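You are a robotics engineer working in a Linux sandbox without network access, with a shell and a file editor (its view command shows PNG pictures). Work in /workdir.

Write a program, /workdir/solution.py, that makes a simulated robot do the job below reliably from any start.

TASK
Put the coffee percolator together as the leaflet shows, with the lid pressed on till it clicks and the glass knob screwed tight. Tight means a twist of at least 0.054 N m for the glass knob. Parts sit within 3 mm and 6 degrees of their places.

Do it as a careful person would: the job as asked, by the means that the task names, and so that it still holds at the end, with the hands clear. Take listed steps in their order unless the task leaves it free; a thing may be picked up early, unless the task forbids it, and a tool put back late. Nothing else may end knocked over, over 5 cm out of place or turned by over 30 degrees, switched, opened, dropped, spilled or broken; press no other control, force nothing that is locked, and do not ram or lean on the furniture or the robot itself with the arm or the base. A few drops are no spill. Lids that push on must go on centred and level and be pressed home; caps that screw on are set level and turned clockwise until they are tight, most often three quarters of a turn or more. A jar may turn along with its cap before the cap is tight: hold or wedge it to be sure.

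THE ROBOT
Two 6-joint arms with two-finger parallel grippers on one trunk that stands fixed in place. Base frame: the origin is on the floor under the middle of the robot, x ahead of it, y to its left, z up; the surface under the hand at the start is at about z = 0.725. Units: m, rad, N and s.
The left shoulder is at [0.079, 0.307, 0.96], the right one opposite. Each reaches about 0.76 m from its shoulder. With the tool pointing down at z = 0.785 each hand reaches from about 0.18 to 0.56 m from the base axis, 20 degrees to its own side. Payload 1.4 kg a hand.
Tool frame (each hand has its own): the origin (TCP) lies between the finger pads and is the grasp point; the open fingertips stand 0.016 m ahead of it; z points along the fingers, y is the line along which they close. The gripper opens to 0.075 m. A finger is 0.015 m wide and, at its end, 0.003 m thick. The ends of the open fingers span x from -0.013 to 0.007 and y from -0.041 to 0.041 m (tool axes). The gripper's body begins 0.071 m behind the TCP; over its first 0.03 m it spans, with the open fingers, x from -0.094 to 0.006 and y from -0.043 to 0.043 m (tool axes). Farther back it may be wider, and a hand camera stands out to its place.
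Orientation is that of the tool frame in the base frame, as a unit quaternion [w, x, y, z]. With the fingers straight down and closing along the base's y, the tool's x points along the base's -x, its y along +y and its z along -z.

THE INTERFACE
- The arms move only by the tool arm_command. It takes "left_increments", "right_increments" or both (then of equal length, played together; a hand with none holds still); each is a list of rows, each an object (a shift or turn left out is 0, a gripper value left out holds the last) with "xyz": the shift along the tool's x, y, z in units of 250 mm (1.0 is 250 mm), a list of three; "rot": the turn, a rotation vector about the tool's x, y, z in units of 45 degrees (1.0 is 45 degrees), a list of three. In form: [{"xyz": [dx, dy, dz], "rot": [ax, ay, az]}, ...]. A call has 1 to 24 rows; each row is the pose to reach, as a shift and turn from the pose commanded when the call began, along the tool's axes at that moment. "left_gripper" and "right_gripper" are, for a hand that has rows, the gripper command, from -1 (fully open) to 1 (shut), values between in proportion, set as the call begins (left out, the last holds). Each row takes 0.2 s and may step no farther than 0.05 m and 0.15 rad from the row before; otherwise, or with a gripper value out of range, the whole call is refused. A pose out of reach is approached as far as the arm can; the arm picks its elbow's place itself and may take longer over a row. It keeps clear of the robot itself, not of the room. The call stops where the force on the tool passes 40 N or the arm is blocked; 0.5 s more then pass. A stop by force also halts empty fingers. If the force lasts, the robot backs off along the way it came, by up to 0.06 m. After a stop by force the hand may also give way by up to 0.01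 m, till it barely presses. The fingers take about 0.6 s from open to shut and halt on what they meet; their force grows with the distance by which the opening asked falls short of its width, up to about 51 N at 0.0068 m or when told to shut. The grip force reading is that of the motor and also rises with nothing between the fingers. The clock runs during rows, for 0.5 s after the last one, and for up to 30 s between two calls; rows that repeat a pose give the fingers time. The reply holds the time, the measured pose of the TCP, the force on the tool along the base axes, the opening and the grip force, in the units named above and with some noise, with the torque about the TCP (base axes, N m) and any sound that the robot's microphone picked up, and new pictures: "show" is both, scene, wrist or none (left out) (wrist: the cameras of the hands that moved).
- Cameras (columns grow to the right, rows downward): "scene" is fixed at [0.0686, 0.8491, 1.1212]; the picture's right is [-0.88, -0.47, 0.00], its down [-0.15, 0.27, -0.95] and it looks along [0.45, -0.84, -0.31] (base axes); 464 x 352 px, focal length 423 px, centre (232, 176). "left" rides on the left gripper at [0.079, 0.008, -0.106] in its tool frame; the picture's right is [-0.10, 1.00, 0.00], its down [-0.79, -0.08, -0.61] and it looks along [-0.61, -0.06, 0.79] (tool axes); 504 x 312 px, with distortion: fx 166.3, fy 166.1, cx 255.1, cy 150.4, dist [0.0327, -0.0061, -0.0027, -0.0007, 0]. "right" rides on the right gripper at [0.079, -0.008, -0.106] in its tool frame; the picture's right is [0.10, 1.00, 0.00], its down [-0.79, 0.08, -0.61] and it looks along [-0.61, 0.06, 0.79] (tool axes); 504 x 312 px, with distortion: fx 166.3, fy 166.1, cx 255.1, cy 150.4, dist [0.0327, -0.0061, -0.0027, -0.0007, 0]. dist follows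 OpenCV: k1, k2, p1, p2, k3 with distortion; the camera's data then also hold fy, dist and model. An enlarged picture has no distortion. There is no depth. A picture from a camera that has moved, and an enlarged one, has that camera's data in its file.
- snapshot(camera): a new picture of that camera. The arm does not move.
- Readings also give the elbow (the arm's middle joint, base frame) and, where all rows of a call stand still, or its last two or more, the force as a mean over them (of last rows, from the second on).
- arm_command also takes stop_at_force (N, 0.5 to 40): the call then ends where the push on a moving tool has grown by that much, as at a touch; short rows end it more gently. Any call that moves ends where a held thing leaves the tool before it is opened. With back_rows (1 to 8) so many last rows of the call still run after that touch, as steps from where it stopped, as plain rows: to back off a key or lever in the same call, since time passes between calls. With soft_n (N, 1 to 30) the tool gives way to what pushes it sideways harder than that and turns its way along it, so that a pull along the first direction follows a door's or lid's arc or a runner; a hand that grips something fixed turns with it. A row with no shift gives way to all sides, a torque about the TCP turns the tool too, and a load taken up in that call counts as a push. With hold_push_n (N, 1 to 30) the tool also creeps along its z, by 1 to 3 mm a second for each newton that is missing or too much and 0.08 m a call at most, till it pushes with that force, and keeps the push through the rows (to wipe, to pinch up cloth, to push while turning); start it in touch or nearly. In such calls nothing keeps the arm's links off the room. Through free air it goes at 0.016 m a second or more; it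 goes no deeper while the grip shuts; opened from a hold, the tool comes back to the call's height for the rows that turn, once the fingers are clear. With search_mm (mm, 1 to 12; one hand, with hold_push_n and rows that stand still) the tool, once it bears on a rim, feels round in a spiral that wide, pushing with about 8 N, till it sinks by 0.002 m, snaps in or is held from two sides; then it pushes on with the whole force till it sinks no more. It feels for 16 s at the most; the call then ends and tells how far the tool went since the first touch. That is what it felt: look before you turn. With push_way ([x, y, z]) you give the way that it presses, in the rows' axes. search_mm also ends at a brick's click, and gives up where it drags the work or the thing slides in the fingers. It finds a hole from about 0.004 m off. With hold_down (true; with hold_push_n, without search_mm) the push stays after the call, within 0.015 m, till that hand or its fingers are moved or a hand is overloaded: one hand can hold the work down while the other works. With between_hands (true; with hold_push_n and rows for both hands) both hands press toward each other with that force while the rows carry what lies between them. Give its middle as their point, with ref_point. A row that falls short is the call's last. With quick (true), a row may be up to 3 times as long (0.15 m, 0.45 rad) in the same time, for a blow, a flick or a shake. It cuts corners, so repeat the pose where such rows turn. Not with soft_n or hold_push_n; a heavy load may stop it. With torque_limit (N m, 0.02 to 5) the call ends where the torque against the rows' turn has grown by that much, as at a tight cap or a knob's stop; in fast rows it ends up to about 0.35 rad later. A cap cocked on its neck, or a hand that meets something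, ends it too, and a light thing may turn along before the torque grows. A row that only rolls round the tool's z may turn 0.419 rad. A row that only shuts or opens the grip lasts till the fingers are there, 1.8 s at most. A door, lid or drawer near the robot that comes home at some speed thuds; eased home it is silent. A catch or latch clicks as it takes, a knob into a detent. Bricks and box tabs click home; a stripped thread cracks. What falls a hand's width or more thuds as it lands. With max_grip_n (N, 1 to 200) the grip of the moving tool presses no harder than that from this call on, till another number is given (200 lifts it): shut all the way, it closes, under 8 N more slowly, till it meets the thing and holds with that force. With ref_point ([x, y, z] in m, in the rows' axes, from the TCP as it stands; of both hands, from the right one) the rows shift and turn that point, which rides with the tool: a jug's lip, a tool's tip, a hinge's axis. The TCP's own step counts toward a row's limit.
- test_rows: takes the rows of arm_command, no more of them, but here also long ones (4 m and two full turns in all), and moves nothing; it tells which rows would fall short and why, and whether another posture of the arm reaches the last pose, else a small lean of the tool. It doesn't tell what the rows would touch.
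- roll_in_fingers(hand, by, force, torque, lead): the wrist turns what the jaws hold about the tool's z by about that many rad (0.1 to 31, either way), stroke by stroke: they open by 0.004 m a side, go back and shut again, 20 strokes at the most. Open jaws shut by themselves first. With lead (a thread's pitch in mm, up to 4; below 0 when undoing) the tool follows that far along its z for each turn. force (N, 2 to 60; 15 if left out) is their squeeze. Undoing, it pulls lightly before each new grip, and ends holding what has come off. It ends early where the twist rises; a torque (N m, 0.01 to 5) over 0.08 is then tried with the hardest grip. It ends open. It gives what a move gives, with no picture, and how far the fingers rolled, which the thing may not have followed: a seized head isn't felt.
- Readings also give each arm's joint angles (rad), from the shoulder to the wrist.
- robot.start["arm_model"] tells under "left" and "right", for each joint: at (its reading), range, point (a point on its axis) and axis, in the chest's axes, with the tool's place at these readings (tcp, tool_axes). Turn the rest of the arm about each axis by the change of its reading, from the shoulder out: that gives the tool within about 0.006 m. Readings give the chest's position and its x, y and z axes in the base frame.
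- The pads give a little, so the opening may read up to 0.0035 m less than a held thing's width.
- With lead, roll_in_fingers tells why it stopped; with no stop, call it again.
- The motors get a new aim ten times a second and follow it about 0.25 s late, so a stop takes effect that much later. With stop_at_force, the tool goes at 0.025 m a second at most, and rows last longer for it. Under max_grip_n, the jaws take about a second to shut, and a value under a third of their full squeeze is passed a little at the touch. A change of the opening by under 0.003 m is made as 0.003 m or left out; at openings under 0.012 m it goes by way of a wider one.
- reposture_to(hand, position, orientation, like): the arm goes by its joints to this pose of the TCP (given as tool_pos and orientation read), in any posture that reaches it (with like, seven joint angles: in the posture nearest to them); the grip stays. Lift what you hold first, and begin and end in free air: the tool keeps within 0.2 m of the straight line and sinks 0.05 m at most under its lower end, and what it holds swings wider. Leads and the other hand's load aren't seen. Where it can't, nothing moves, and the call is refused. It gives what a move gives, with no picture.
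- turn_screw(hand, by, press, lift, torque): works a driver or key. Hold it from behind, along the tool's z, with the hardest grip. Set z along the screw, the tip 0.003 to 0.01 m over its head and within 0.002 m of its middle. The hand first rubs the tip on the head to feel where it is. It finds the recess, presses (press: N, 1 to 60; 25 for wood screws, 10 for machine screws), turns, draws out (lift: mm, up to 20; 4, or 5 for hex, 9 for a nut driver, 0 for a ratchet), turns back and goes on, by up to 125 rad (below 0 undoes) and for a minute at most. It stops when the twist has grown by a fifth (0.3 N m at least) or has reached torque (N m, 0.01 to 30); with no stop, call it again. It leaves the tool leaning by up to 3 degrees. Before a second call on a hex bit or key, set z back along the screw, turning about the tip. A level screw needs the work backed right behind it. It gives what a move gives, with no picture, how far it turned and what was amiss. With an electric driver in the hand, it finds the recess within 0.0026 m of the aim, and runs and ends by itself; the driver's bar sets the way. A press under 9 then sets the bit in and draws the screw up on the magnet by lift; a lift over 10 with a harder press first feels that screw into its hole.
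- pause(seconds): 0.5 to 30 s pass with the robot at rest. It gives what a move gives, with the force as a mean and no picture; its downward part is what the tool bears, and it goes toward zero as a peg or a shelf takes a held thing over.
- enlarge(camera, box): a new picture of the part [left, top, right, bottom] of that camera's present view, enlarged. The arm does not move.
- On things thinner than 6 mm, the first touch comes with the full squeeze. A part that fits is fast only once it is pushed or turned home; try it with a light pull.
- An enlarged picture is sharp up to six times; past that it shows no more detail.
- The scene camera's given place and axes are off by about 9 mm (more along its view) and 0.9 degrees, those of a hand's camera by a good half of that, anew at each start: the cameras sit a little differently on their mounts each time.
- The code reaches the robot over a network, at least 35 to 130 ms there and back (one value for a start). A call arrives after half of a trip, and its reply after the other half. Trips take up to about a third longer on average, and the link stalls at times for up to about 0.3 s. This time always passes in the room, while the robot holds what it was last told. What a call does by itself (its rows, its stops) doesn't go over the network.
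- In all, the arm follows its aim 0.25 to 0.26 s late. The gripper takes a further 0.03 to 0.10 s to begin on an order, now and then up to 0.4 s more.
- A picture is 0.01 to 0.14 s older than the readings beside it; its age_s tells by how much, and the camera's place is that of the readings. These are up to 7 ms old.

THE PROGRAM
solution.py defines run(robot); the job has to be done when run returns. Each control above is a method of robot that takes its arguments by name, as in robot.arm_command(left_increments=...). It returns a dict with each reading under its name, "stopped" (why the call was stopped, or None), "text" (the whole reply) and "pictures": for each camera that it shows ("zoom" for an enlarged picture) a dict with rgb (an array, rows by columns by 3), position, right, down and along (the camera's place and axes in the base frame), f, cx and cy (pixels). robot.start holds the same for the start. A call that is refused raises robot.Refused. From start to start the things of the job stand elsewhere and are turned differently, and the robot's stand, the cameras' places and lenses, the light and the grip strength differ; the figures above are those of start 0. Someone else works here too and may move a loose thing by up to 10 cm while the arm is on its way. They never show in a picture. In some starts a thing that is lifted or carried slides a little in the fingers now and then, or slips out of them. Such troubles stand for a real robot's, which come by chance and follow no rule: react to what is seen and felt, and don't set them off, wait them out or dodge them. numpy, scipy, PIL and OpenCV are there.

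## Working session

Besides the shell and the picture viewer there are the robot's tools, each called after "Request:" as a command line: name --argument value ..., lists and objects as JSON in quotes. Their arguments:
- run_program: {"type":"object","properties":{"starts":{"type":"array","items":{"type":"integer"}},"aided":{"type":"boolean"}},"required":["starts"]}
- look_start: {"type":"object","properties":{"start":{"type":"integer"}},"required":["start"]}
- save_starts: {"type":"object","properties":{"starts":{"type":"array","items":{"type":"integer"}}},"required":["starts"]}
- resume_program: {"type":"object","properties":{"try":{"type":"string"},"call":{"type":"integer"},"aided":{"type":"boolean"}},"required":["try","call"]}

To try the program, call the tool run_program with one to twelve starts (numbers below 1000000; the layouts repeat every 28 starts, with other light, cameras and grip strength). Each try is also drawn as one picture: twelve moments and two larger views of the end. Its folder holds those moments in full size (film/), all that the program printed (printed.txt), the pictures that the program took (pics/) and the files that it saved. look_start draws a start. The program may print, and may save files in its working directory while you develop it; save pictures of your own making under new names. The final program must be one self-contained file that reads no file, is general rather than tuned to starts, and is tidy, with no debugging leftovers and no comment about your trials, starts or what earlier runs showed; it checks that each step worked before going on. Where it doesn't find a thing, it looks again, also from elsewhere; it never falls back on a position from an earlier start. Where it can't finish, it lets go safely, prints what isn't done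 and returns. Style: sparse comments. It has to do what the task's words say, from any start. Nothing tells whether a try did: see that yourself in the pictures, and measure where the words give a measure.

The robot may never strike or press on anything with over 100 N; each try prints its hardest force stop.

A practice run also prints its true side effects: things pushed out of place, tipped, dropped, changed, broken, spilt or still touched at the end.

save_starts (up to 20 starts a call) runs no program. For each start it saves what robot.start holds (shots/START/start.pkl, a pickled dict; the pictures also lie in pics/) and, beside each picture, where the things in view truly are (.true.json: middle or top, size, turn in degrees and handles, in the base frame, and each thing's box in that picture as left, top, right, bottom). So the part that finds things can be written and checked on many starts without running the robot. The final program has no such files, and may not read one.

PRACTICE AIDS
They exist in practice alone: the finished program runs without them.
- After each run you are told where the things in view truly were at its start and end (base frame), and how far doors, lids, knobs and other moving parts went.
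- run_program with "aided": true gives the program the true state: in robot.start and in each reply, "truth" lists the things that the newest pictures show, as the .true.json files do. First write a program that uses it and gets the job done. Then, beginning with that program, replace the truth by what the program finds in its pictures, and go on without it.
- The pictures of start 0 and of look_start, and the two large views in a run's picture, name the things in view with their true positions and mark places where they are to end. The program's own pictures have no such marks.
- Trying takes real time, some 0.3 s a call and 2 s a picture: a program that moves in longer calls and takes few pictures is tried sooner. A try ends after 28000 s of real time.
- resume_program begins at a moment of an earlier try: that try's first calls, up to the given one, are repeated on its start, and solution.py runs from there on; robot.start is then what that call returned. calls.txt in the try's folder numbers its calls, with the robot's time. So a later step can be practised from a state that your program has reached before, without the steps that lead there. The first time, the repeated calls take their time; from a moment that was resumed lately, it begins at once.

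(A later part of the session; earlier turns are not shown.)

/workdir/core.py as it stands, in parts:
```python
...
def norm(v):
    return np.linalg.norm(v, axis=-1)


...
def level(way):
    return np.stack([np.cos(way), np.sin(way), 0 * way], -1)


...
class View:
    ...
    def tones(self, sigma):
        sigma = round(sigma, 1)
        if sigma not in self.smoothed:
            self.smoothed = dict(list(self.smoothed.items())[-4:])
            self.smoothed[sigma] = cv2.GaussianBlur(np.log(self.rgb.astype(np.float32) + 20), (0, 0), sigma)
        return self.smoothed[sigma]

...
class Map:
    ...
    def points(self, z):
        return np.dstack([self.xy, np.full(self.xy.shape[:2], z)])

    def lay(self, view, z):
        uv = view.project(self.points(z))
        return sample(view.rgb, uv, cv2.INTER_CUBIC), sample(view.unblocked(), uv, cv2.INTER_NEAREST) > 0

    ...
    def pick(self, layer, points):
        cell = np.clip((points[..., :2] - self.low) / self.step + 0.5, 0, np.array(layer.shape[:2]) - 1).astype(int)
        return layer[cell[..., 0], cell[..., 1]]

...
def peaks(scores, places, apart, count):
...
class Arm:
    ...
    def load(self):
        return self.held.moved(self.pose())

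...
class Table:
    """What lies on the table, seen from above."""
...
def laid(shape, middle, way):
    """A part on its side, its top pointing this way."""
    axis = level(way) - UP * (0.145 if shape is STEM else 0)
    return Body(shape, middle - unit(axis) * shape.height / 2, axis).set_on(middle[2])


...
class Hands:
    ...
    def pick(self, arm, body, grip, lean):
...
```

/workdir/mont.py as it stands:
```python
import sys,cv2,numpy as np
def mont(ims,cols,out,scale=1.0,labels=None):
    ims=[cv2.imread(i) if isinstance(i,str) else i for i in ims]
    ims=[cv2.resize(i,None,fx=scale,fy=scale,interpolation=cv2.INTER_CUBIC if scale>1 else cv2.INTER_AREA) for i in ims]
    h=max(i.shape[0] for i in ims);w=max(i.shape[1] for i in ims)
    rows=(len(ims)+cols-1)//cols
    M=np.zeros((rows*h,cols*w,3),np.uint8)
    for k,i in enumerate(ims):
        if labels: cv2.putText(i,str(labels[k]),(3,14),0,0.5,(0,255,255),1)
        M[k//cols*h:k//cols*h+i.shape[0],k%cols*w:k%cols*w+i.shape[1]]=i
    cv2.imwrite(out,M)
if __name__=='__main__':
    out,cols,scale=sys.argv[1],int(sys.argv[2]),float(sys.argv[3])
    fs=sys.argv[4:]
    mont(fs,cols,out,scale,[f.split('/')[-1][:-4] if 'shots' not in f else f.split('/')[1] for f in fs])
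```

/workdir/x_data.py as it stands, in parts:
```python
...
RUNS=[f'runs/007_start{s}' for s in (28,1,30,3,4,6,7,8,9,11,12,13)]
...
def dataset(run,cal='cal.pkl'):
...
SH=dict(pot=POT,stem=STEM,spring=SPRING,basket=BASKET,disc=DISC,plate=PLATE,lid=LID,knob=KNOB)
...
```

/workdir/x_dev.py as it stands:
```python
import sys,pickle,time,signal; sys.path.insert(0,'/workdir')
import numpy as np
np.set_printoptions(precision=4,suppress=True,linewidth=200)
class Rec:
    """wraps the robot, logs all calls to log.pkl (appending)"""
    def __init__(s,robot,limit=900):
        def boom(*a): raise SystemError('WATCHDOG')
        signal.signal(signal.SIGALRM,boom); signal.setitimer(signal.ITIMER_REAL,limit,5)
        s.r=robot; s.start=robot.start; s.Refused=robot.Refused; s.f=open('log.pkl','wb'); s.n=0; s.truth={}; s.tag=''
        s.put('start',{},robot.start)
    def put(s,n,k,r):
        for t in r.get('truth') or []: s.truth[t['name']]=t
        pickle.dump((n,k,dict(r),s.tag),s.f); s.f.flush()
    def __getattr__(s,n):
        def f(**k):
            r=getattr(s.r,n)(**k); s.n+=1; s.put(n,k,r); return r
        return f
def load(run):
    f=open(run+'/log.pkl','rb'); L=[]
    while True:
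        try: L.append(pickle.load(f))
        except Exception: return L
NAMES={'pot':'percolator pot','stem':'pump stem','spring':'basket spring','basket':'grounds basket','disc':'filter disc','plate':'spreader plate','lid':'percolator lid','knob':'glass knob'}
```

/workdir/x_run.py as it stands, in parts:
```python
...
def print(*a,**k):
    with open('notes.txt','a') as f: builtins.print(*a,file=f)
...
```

```bash
cd /workdir; export OMP_NUM_THREADS=1
cat > x_t6.py <<'EOF'
from x_data import *
ims=[]; out={}
for run in RUNS:
    rig,V=dataset(run); V=[v for v in V if v.tag=='survey']; T=Table(V); out[run]=(T,V[-1].truth)
    im=np.clip(np.exp(T.tones)-20,0,255); im=(255*(im/255)**.7).astype(np.uint8)[::-1,::-1,::-1].copy()
    ims.append(im[40:,:])
    print(run[9:],{n:(t['centre'][:2],t['tilt']) for n,t in V[-1].truth.items() if t and t['tilt']>3})
mont(ims,3,'v/a.png',1,[r[9:] for r in RUNS])
EOF
timeout 300 python3 x_t6.py
```

```text
start28 {'knob': ([0.452, -0.366], 180)}
start1 {'stem': ([0.781, 0.306], 98), 'plate': ([0.549, 0.442], 14), 'lid': ([0.643, -0.142], 7)}
start30 {}
start3 {'disc': ([0.35, -0.276], 14), 'plate': ([0.37, 0.469], 13), 'knob': ([0.267, -0.006], 180)}
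start4 {'stem': ([0.775, 0.482], 98), 'basket': ([0.373, 0.398], 13)}
start6 {'spring': ([0.334, -0.112], 90), 'lid': ([0.351, -0.282], 10)}
start7 {'disc': ([0.283, -0.216], 15)}
start8 {'basket': ([0.343, 0.261], 11)}
start9 {'disc': ([0.536, -0.252], 12)}
start11 {'spring': ([0.637, -0.049], 90)}
start12 {'stem': ([0.725, 0.359], 98)}
start13 {'basket': ([0.314, 0.477], 12), 'plate': ([0.427, 0.593], 13)}
```

View /workdir/v/a.png

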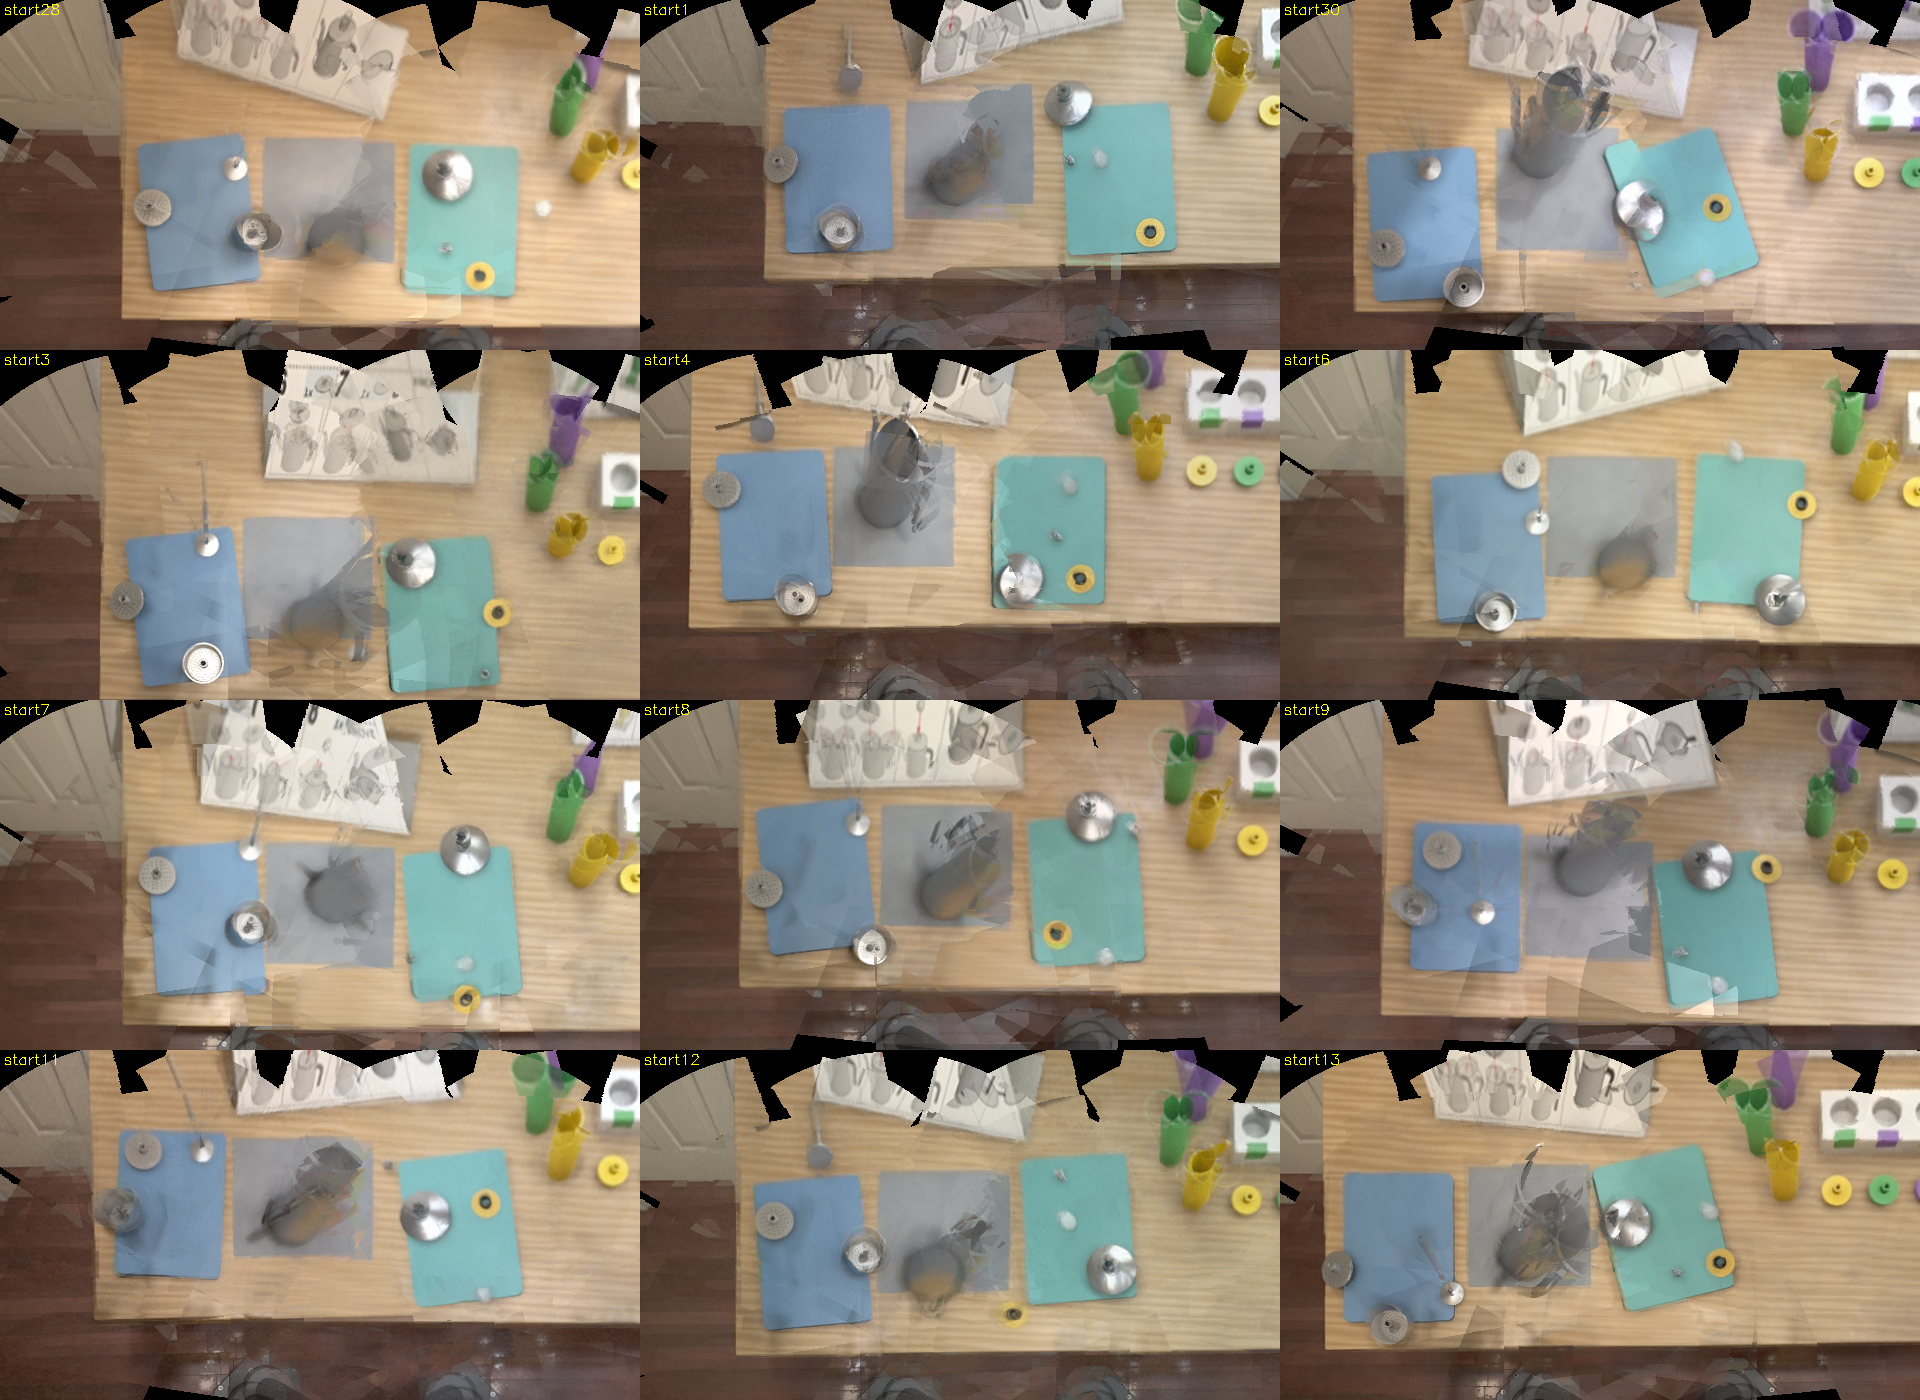

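```bash
cd /workdir; python3 mont.py v/a.png 4 1 runs/011_start9/ov/{009a_pot,012a_pot,015a_pot,025a_pot,026a_pot,029a_pot,042a_pot,043a_pot,046a_pot,069a_pot,084a_pot}.jpg $(ls runs/011_start9/ov/* | tail -1); cat x_t8.py
```

```text
from x_data import *
def truth_body(n,T):
    s=SH[n]; c=np.array(T['centre'])
    if n=='pot': return Body(s,np.r_[c[:2],TABLE])
    if 45<T['tilt']<135: return laid(s,np.r_[c[:2],T['foot_top_z'][0]],heading('left',c) if n=='stem' else 1.)
    return tbody(n,T)
for r in RUNS[:12]:
    rig,V=dataset(r); W=World(Table([v for v in V if v.tag=='survey'])); P=Planner(W,rig.arms)
    for n,T in V[-1].truth.items():
        if T: W.bodies[SH[n]]=truth_body(n,T)
    print(r)
    for s in PARTS:
        if s not in W.bodies: continue
        t=time.time(); b=W.bodies[s]; out=''
        try:
            for k in range(5):
                b,arm,grip,lean,place=P.plan(b); out+=f' {arm.hand[0]} g{grip} {lean}'
                if place is None: break
                out+=f' ->{place.middle[:2].round(2)} t{place.tilt:.0f} a{np.degrees(np.arctan2(*place.axis[1::-1])):.0f};'; b=W.bodies[s]=place
        except Trouble as e: out+=str(e)
        print('  ',s.name,out,round(time.time()-t,1),flush=True); del W.bodies[s]
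```

View /workdir/v/a.png

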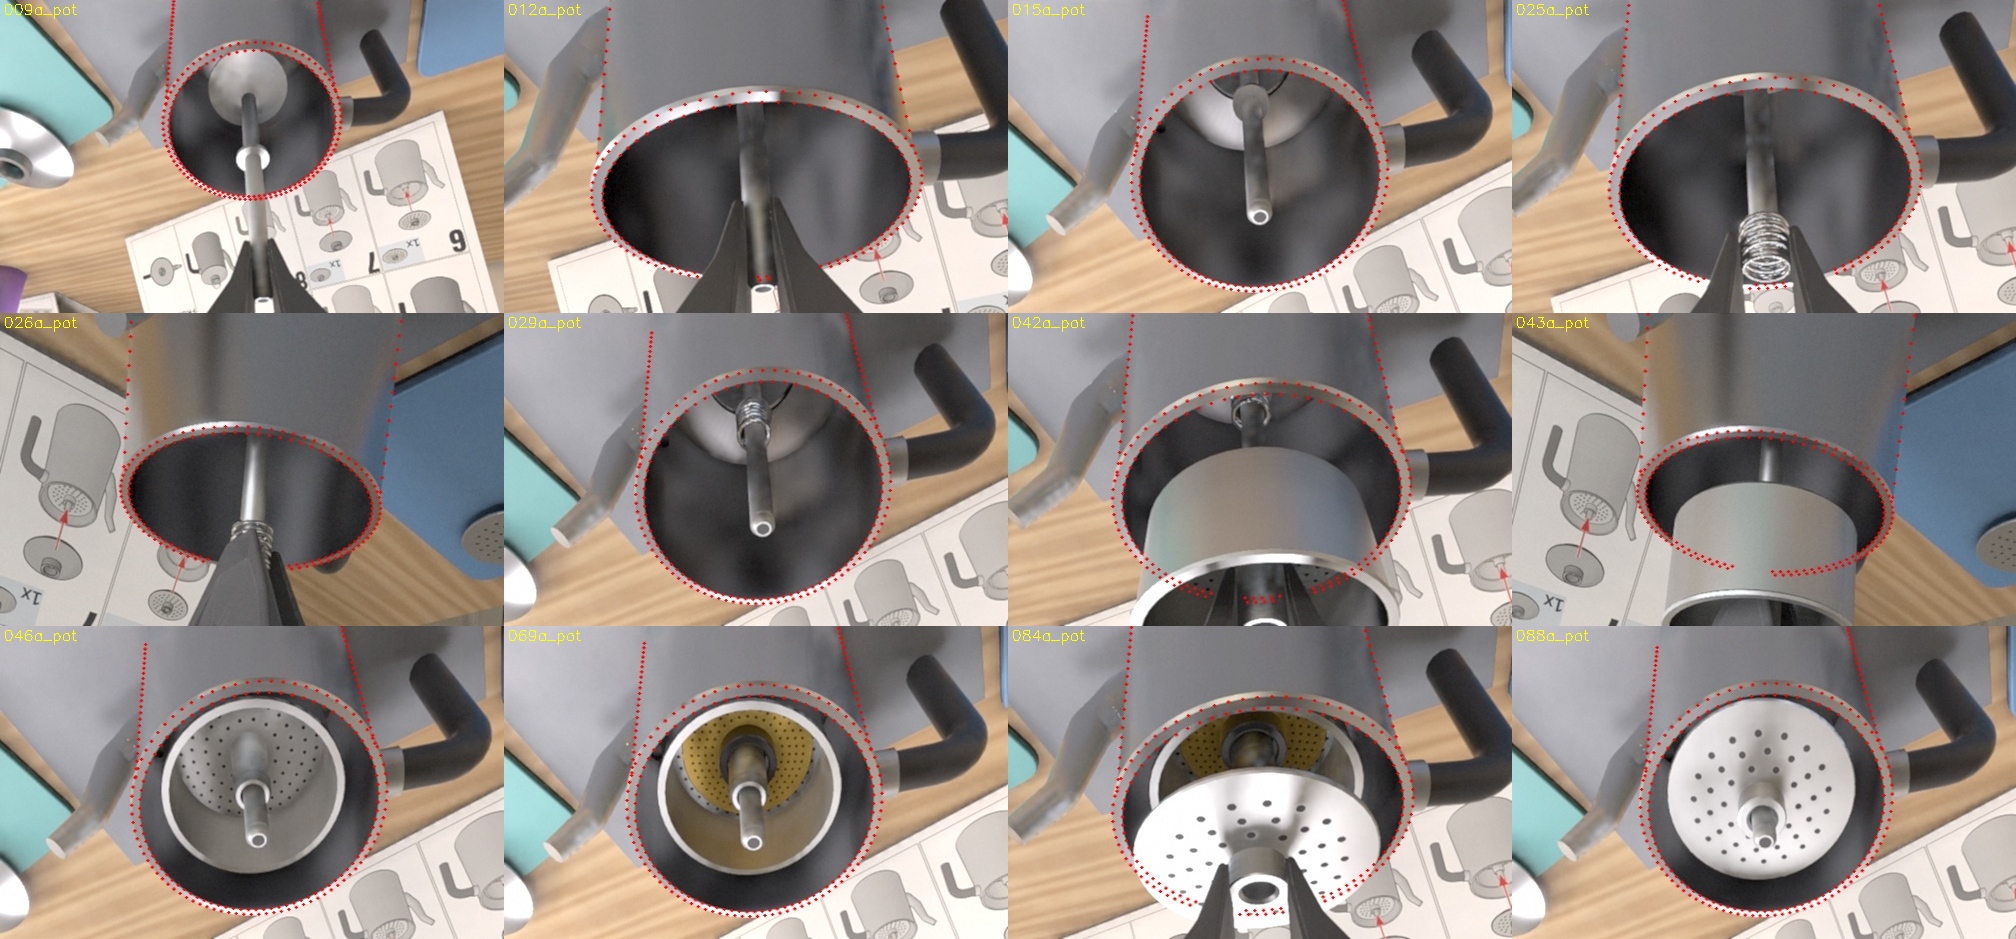

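```bash
cd /workdir; export OMP_NUM_THREADS=1; cat > x_d1.py <<'EOF'
from x_data import *
def plane_field(M,views,z):
    total=count=0
    for v in views:
        rgb,seen=M.lay(v,z); seen&=norm(M.points(z)-v.p)<0.55
        t=cv2.GaussianBlur(np.log(rgb.astype(np.float32)+20),(0,0),1)
        gx,gy=(cv2.Sobel(t,cv2.CV_32F,dx,1-dx,scale=1/8) for dx in (1,0))
        xx,yy,xy=(gx*gx).mean(2),(gy*gy).mean(2),(gx*gy).mean(2)
        w=seen/norm(M.points(z)-v.p)**2
        total=total+np.dstack([xx-yy,2*xy])*(w/(xx+yy+.03**2))[...,None]; count=count+w
    return (total/(count+10)[...,None]).astype(np.float32)
def ring(field,r):
    y,x=np.mgrid[-32:33,-32:33]; d=np.hypot(x,y)+1e-6; k=np.exp(-((d-r/.002)/1.2)**2); k/=k.sum()
    return cv2.filter2D(field[...,0],-1,k*(x*x-y*y)/d**2)+cv2.filter2D(field[...,1],-1,k*2*x*y/d**2)
def blob(tones,r,out):
    t=tones-.6*tones.mean(2,keepdims=True)
    c=cv2.GaussianBlur(t,(0,0),r/.002/2.2); s=cv2.GaussianBlur(t,(0,0),1.2)
    d=[norm(c-np.roll(s,np.round(out/.002*level(a)[:2]).astype(int),(0,1))) for a in np.arange(16)*np.pi/8]
    return np.sort(d,0)[:4].mean(0)
if __name__=='__main__':
  D={}
  for run in RUNS:
    rig,V=dataset(run); S=[v for v in V if v.tag=='survey']; T=Table(S); M=T.map
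    F={z:plane_field(M,S,z) for z in (.86,.77,.738)}
    truth={}
    for n in NAMES:
        ts=[v.truth[n] for v in V if v.truth[n]]; k=len([v for v in S if v.truth[n]])
        truth[n]=[t['centre'] for t in (ts[0],ts[max(k-1,0)])]+[ts[0]['tilt']] if ts else None
    D[run]=(T,F,truth)
  pickle.dump(D,open('det.pkl','wb'))
EOF
timeout 500 python3 x_d1.py; cat > x_d2.py <<'EOF'
from x_d1 import *
D=pickle.load(open('det.pkl','rb'))
for run,(T,F,truth) in D.items():
    M=T.map; P=M.points(0).reshape(-1,3)[:,:2]; ok=(M.pick(T.among_boards,P)>-.13)&T.seen.ravel()
    maps=dict(pot=ring(F[.86],.0466),basket=ring(F[.77],.035),plate=ring(F[.738],.0374),lid=ring(F[.738],.0495),disc=ring(F[.738],.0284)+ring(F[.738],.012),
      stem=blob(T.tones,.022,.034),stemr=ring(F[.738],.024),spring=blob(T.tones,.007,.017),knob=blob(T.tones,.015,.027))
    out=run[9:].ljust(8); taken=[]
    for n,m in maps.items():
        t=truth[n.replace('stemr','stem')]
        if not t: continue
        s=np.where(ok,m.ravel(),-1)
        for p,r in taken: s[norm(P-p)<r]=-1
        pk=peaks(s,P,.02,12); d=np.minimum(norm(P[pk]-t[0][:2]),norm(P[pk]-t[1][:2])); hit=np.nonzero(d<(.09 if n[:4]=='stem' and t[2]>45 else .025))[0]
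        if len(hit): k=hit[0]; o=[s[j] for j in pk if j!=pk[k]]; out+=f' {n} #{k} {s[pk[k]]:.2f}/{max(o+[0]):.2f}'; 
        else: out+=f' {n} MISS     '
        if n not in('stem','spring'): taken.append((P[pk[k]] if len(hit) else np.array(t[1][:2]),SH[n.replace('stemr','stem')].radius+.012))
    print(out)
EOF
timeout 300 python3 x_d2.py
```

```text
start28  pot #0 0.44/0.25 basket #0 0.62/0.31 plate #0 0.60/0.27 lid #0 0.55/0.23 disc #0 1.23/0.52 stem #7 0.32/0.39 stemr #0 0.43/0.35 spring MISS      knob #10 0.30/0.39
start1   pot #5 0.16/0.43 basket #0 0.68/0.29 plate #0 0.37/0.35 lid #0 0.38/0.22 disc #0 1.24/0.50 stem MISS      stemr #2 0.28/0.33 spring #3 0.28/0.35 knob MISS     
start30  pot #0 0.63/0.20 basket #0 0.43/0.28 plate #0 0.45/0.28 lid #0 0.35/0.31 disc #0 1.15/0.49 stem #0 0.36/0.34 stemr #0 0.47/0.26 spring MISS      knob #10 0.26/0.31
start3   pot #0 0.63/0.24 basket #0 0.46/0.25 plate #0 0.34/0.25 lid #0 0.50/0.18 disc #0 1.07/0.44 stem #0 0.36/0.34 stemr #0 0.48/0.29 spring MISS      knob MISS     
start4   pot #0 0.53/0.22 basket #0 0.55/0.28 plate #0 0.44/0.36 lid #0 0.45/0.26 disc #0 1.21/0.41 stem #2 0.54/0.61 stemr #1 0.33/0.34 spring MISS      knob MISS     
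start6   pot #0 0.60/0.19 basket #0 0.45/0.25 plate #0 0.63/0.22 lid #0 0.34/0.17 disc #0 1.15/0.41 stem MISS      stemr #0 0.42/0.34 spring MISS      knob MISS     
start7   pot #0 0.44/0.23 basket #0 0.63/0.28 plate #0 0.62/0.28 lid #0 0.55/0.20 disc #0 1.08/0.51 stem #5 0.28/0.35 stemr #0 0.31/0.29 spring #2 0.26/0.31 knob MISS     
start8   pot #0 0.57/0.18 basket #0 0.54/0.26 plate #0 0.54/0.29 lid #0 0.45/0.24 disc #0 1.02/0.46 stem #4 0.35/0.48 stemr #0 0.39/0.34 spring MISS      knob #8 0.29/0.40
start9   pot #0 0.56/0.20 basket #0 0.55/0.34 plate #0 0.62/0.23 lid #0 0.47/0.19 disc #0 1.13/0.47 stem #0 0.39/0.34 stemr #0 0.41/0.25 spring MISS      knob MISS     
start11  pot #0 0.42/0.19 basket #0 0.56/0.27 plate #0 0.49/0.29 lid #0 0.52/0.20 disc #0 1.30/0.52 stem MISS      stemr #1 0.32/0.33 spring MISS      knob MISS     
start12  pot #0 0.49/0.18 basket #0 0.61/0.28 plate #0 0.57/0.26 lid #0 0.57/0.22 disc #0 0.63/0.51 stem #1 0.48/0.50 stemr #1 0.31/0.31 spring #11 0.25/0.51 knob #10 0.32/0.52
start13  pot #0 0.59/0.19 basket #0 0.46/0.24 plate #0 0.37/0.34 lid #0 0.48/0.22 disc #0 1.20/0.45 stem MISS      stemr #0 0.47/0.25 spring MISS      knob MISS     
```

```bash
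cd /workdir; export OMP_NUM_THREADS=1; cat > x_d3.py <<'EOF'
from x_d1 import *
D=pickle.load(open('det.pkl','rb')); ims=[]
print(D[RUNS[1]][2]['pot'])
for n in ('spring','knob'):
  for run,(T,F,truth) in D.items():
    t=truth[n]
    if not t: ims.append(np.zeros((80,80,3),np.uint8)); continue
    i,j=((np.array(t[1][:2])-T.map.low)/.002).astype(int)
    im=np.clip(np.exp(T.tones)-20,0,255).astype(np.uint8)[...,::-1]
    ims.append(im[i-40:i+40,j-40:j+40][::-1,::-1].copy())
mont(ims,12,'v/a.png',2)
EOF
timeout 300 python3 x_d3.py
```

```text
[[0.523, 0.081, 0.792], [0.523, 0.081, 0.792], 0]Traceback (most recent call last):
  File "/workdir/x_d3.py", line 11, in <module>
    mont(ims,12,'v/a.png',2)
    ~~~~^^^^^^^^^^^^^^^^^^^^
  File "/workdir/mont.py", line 4, in mont
    ims=[cv2.resize(i,None,fx=scale,fy=scale,interpolation=cv2.INTER_CUBIC if scale>1 else cv2.INTER_AREA) for i in ims]
         ~~~~~~~~~~^^^^^^^^^^^^^^^^^^^^^^^^^^^^^^^^^^^^^^^^^^^^^^^^^^^^^^^^^^^^^^^^^^^^^^^^^^^^^^^^^^^^^^^
cv2.error: OpenCV(4.12.0) /io/opencv/modules/imgproc/src/resize.cpp:4208: error: (-215:Assertion failed) !ssize.empty() in function 'resize'
```

View /workdir/v/a.png

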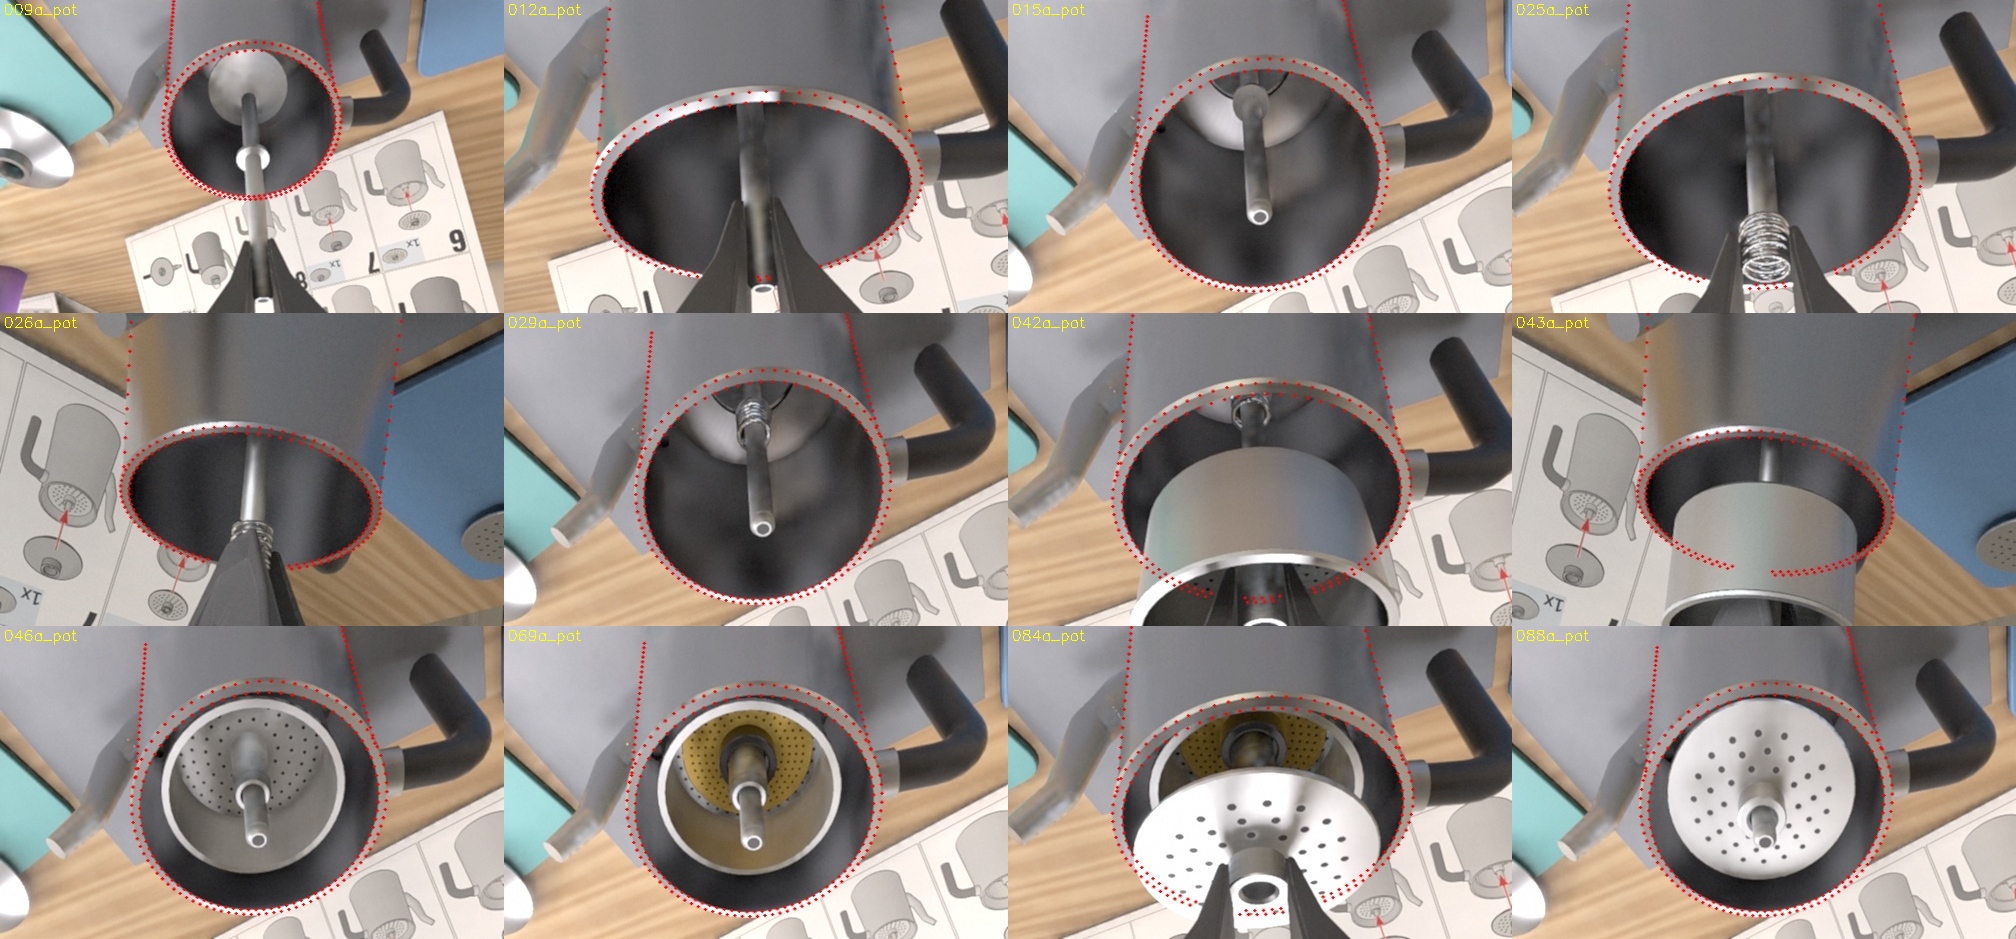

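```bash
cd /workdir; export OMP_NUM_THREADS=1; sed -i 's/    ims.append(im\[i-40:i+40,j-40:j+40\]/    im=np.pad(im,((40,40),(40,40),(0,0))); ims.append(im[i:i+80,j:j+80]/' x_d3.py; cat >> x_d3.py <<'EOF'
for run,(T,F,truth) in D.items():
    P=T.map.points(0).reshape(-1,3)[:,:2]; ok=(T.map.pick(T.among_boards,P)>-.13)
    print(run,[((P[np.argmax(ok*ring(F[z],r).ravel())]-truth[n][1][:2])*1000).round() for n,z,r in (('pot',.86,.0466),('basket',.77,.035),('lid',.738,.0495))])
EOF
timeout 300 python3 x_d3.py
```

```text
[[0.523, 0.081, 0.792], [0.523, 0.081, 0.792], 0]
runs/007_start28 [array([-2.,  9.]), array([-2.,  6.]), array([-12.,   0.])]
runs/007_start1 [array([-25.,   7.]), array([-19.,   0.]), array([1., 0.])]
runs/007_start30 [array([13.,  2.]), array([15.,  0.]), array([-8., -6.])]
runs/007_start3 [array([-11.,  -2.]), array([-14.,  -2.]), array([-16.,  -5.])]
runs/007_start4 [array([-17.,   0.]), array([-19.,  -2.]), array([-5., -1.])]
runs/007_start6 [array([13., -3.]), array([13.,  0.]), array([9., 0.])]
runs/007_start7 [array([-12.,   4.]), array([-13.,   1.]), array([-24.,   2.])]
runs/007_start8 [array([10.,  2.]), array([13., -1.]), array([ 2., -4.])]
runs/007_start9 [array([-1., -8.]), array([ 6., -7.]), array([-12.,  -3.])]
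runs/007_start11 [array([ 3., 16.]), array([-2.,  8.]), array([-5., -4.])]
runs/007_start12 [array([-15.,   5.]), array([-20.,   4.]), array([-15.,   4.])]
runs/007_start13 [array([-4.,  7.]), array([-12.,   5.]), array([-5.,  7.])]
```

View /workdir/v/a.png

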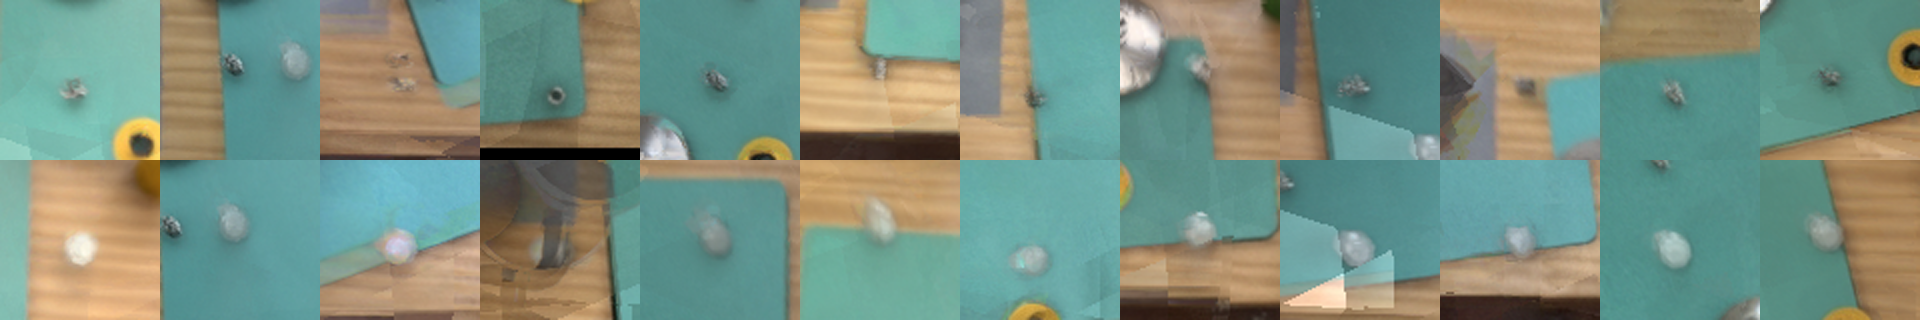

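```bash
cd /workdir; export OMP_NUM_THREADS=1; cat > x_d4.py <<'EOF'
from x_d1 import *
D=pickle.load(open('det.pkl','rb')); Z={}
for run,(T,F,truth) in D.items():
    rig,V=dataset(run); S=[v for v in V if v.tag=='survey']; M=T.map; L=[]
    for v in S:
        rgb,seen=M.lay(v,.742); d=norm(M.points(.742)-v.p); L.append((rgb,(seen*(d<.55)/d**4).astype(np.float16)))
    pickle.dump(L,open(run+'/laid.pkl','wb'))
EOF
timeout 500 python3 x_d4.py; cat > x_d5.py <<'EOF'
from x_d1 import *
D=pickle.load(open('det.pkl','rb'))
def spot(rgb,r,out,lw):
    t=np.log(cv2.medianBlur(rgb,5).astype(np.float32)+20)
    res=0
    circle=np.zeros((2*out+1,)*2,np.uint8); cv2.circle(circle,(out,out),out,1)
    for m,w in ((t.min(2)-t.max(2),1),(t.mean(2),lw),(-t.mean(2),lw)):
        res=res+w*np.clip(cv2.GaussianBlur(m,(0,0),r)-cv2.dilate(cv2.blur(m,(3,3)),circle),0,.3)
    return res
ims=[]
for run,(T,F,truth) in D.items():
    M=T.map; P=M.points(0).reshape(-1,3)[:,:2]; ok=(M.pick(T.among_boards,P)>-.13)&T.seen.ravel()&(M.pick(T.off_beakers,P)>.02)
    L=pickle.load(open(run+'/laid.pkl','rb')); out=run[9:].ljust(8); taken=[]
    for n,m in dict(pot=ring(F[.86],.0466),basket=ring(F[.77],.035),lid=ring(F[.738],.0495),disc=ring(F[.738],.0284)+ring(F[.738],.012),plate=ring(F[.738],.0374)).items():
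        s=np.where(ok,m.ravel(),-1)
        for p,r in taken: s[norm(P-p)<r]=-1
        taken.append((P[s.argmax()],SH[n].radius+.008))
    W=sum(w.astype(np.float32) for _,w in L)+30
    for n,r,o,lw in (('stem',4,20,.3),('knob',3,16,.3),('spring',1.5,10,.3)):
        m=cv2.GaussianBlur(sum(spot(rgb,r,o,lw)*w for rgb,w in L)/W,(0,0),1.5); t=truth[n]
        if n=='spring': ims.append(np.clip(m*ok.reshape(m.shape)*1500,0,255).astype(np.uint8)[::-1,::-1,None].repeat(3,2))
        if not t: continue
        s=np.where(ok,m.ravel(),-1)
        for p,r in taken: s[norm(P-p)<r]=-1
        pk=peaks(s,P,.025,12); d=np.minimum(norm(P[pk]-t[0][:2]),norm(P[pk]-t[1][:2])); hit=np.nonzero(d<(.11 if n[:4]=='stem' and t[2]>45 else .03))[0]
        if len(hit): k=hit[0]; o=[s[j] for j in pk if j!=pk[k]]; out+=f' {n} #{k} {s[pk[k]]:.3f}/{max(o+[0]):.3f}'; taken.append((P[pk[k]],SH[n].radius+.008))
        else: out+=f' {n} MISS     '
    print(out,flush=True)
mont(ims,3,'v/a.png',.8)
EOF
timeout 500 python3 x_d5.py
```

```text
start28  stem #2 0.048/0.270 knob #0 0.328/0.134 spring #0 0.158/0.060
start1   stem #1 0.100/0.150 knob #0 0.214/0.077 spring #5 0.044/0.090
start30  stem #0 0.072/0.030 knob #0 0.062/0.023 spring #0 0.076/0.074
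start3   stem #0 0.099/0.032 knob #0 0.102/0.019 spring #0 0.068/0.028
start4   stem #2 0.066/0.192 knob #0 0.208/0.152 spring #0 0.163/0.112
start6   stem #1 0.045/0.073 knob #0 0.091/0.087 spring #2 0.022/0.166
start7   stem #7 0.011/0.126 knob #0 0.197/0.055 spring #0 0.078/0.035
start8   stem #0 0.063/0.059 knob #1 0.084/0.106 spring #4 0.060/0.133
start9   stem #1 0.089/0.116 knob #0 0.182/0.070 spring #0 0.130/0.038
start11  stem #0 0.094/0.055 knob #1 0.061/0.062 spring #4 0.042/0.125
start12  stem #1 0.071/0.220 knob #0 0.258/0.095 spring #0 0.164/0.092
start13  stem #2 0.047/0.096 knob #1 0.111/0.150 spring #0 0.160/0.040
```

View /workdir/v/a.png

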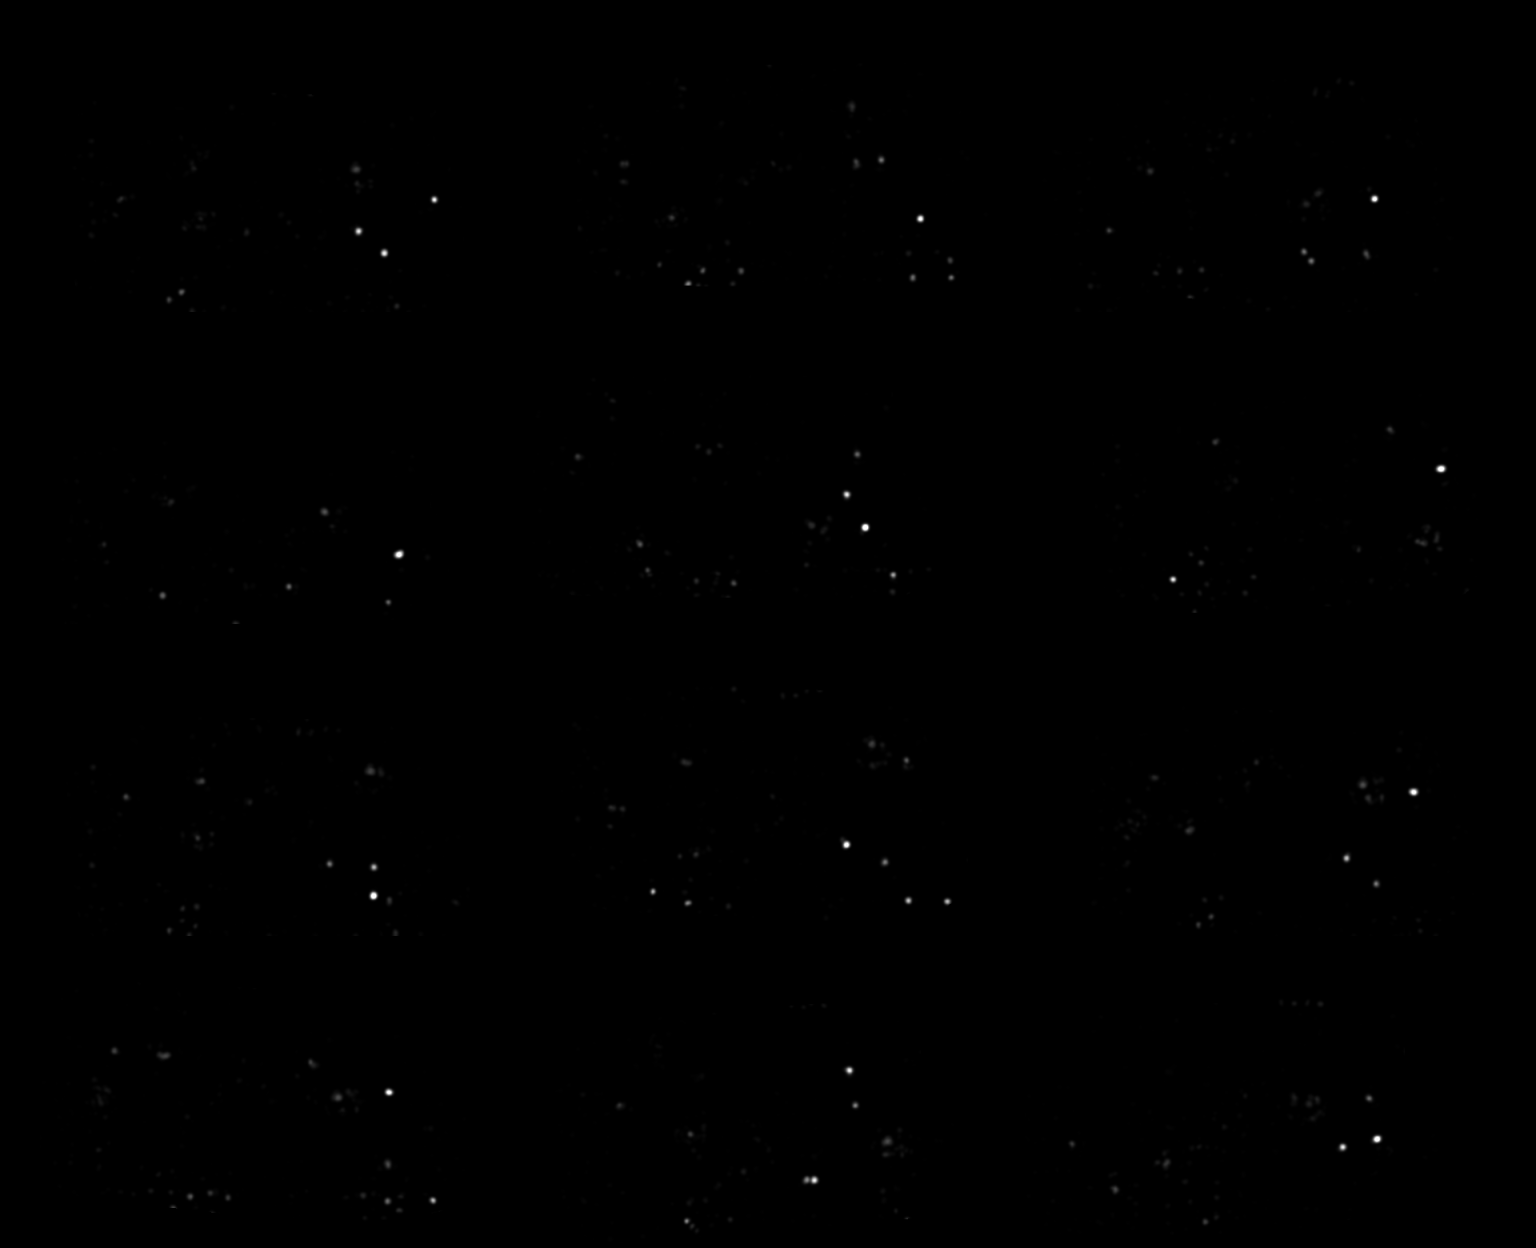

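```bash
cd /workdir; export OMP_NUM_THREADS=1
cat > x_t11.py <<'EOF'
from x_data import *
ims=[]
for run in ('runs/007_start28','runs/007_start3','runs/007_start4','runs/007_start9'):
    rig,V=dataset(run); ims+=[v.rgb[...,::-1].copy() for v in V if v.tag.startswith('knob')]
print(len(ims))
for run in ('runs/015_start5','runs/015_start9'):
    fs=sorted(glob.glob(run+'/ov/*b_held.jpg'))[-1:]+sorted(glob.glob(run+'/ov/*a_held.jpg'))[-2:]+sorted(glob.glob(run+'/ov/*_sight.jpg'))[-1:]
    ims+=[cv2.imread(f) for f in fs]
mont(ims,4,'v/a.png',1)
EOF
timeout 100 python3 x_t11.py
```

```text
6
```

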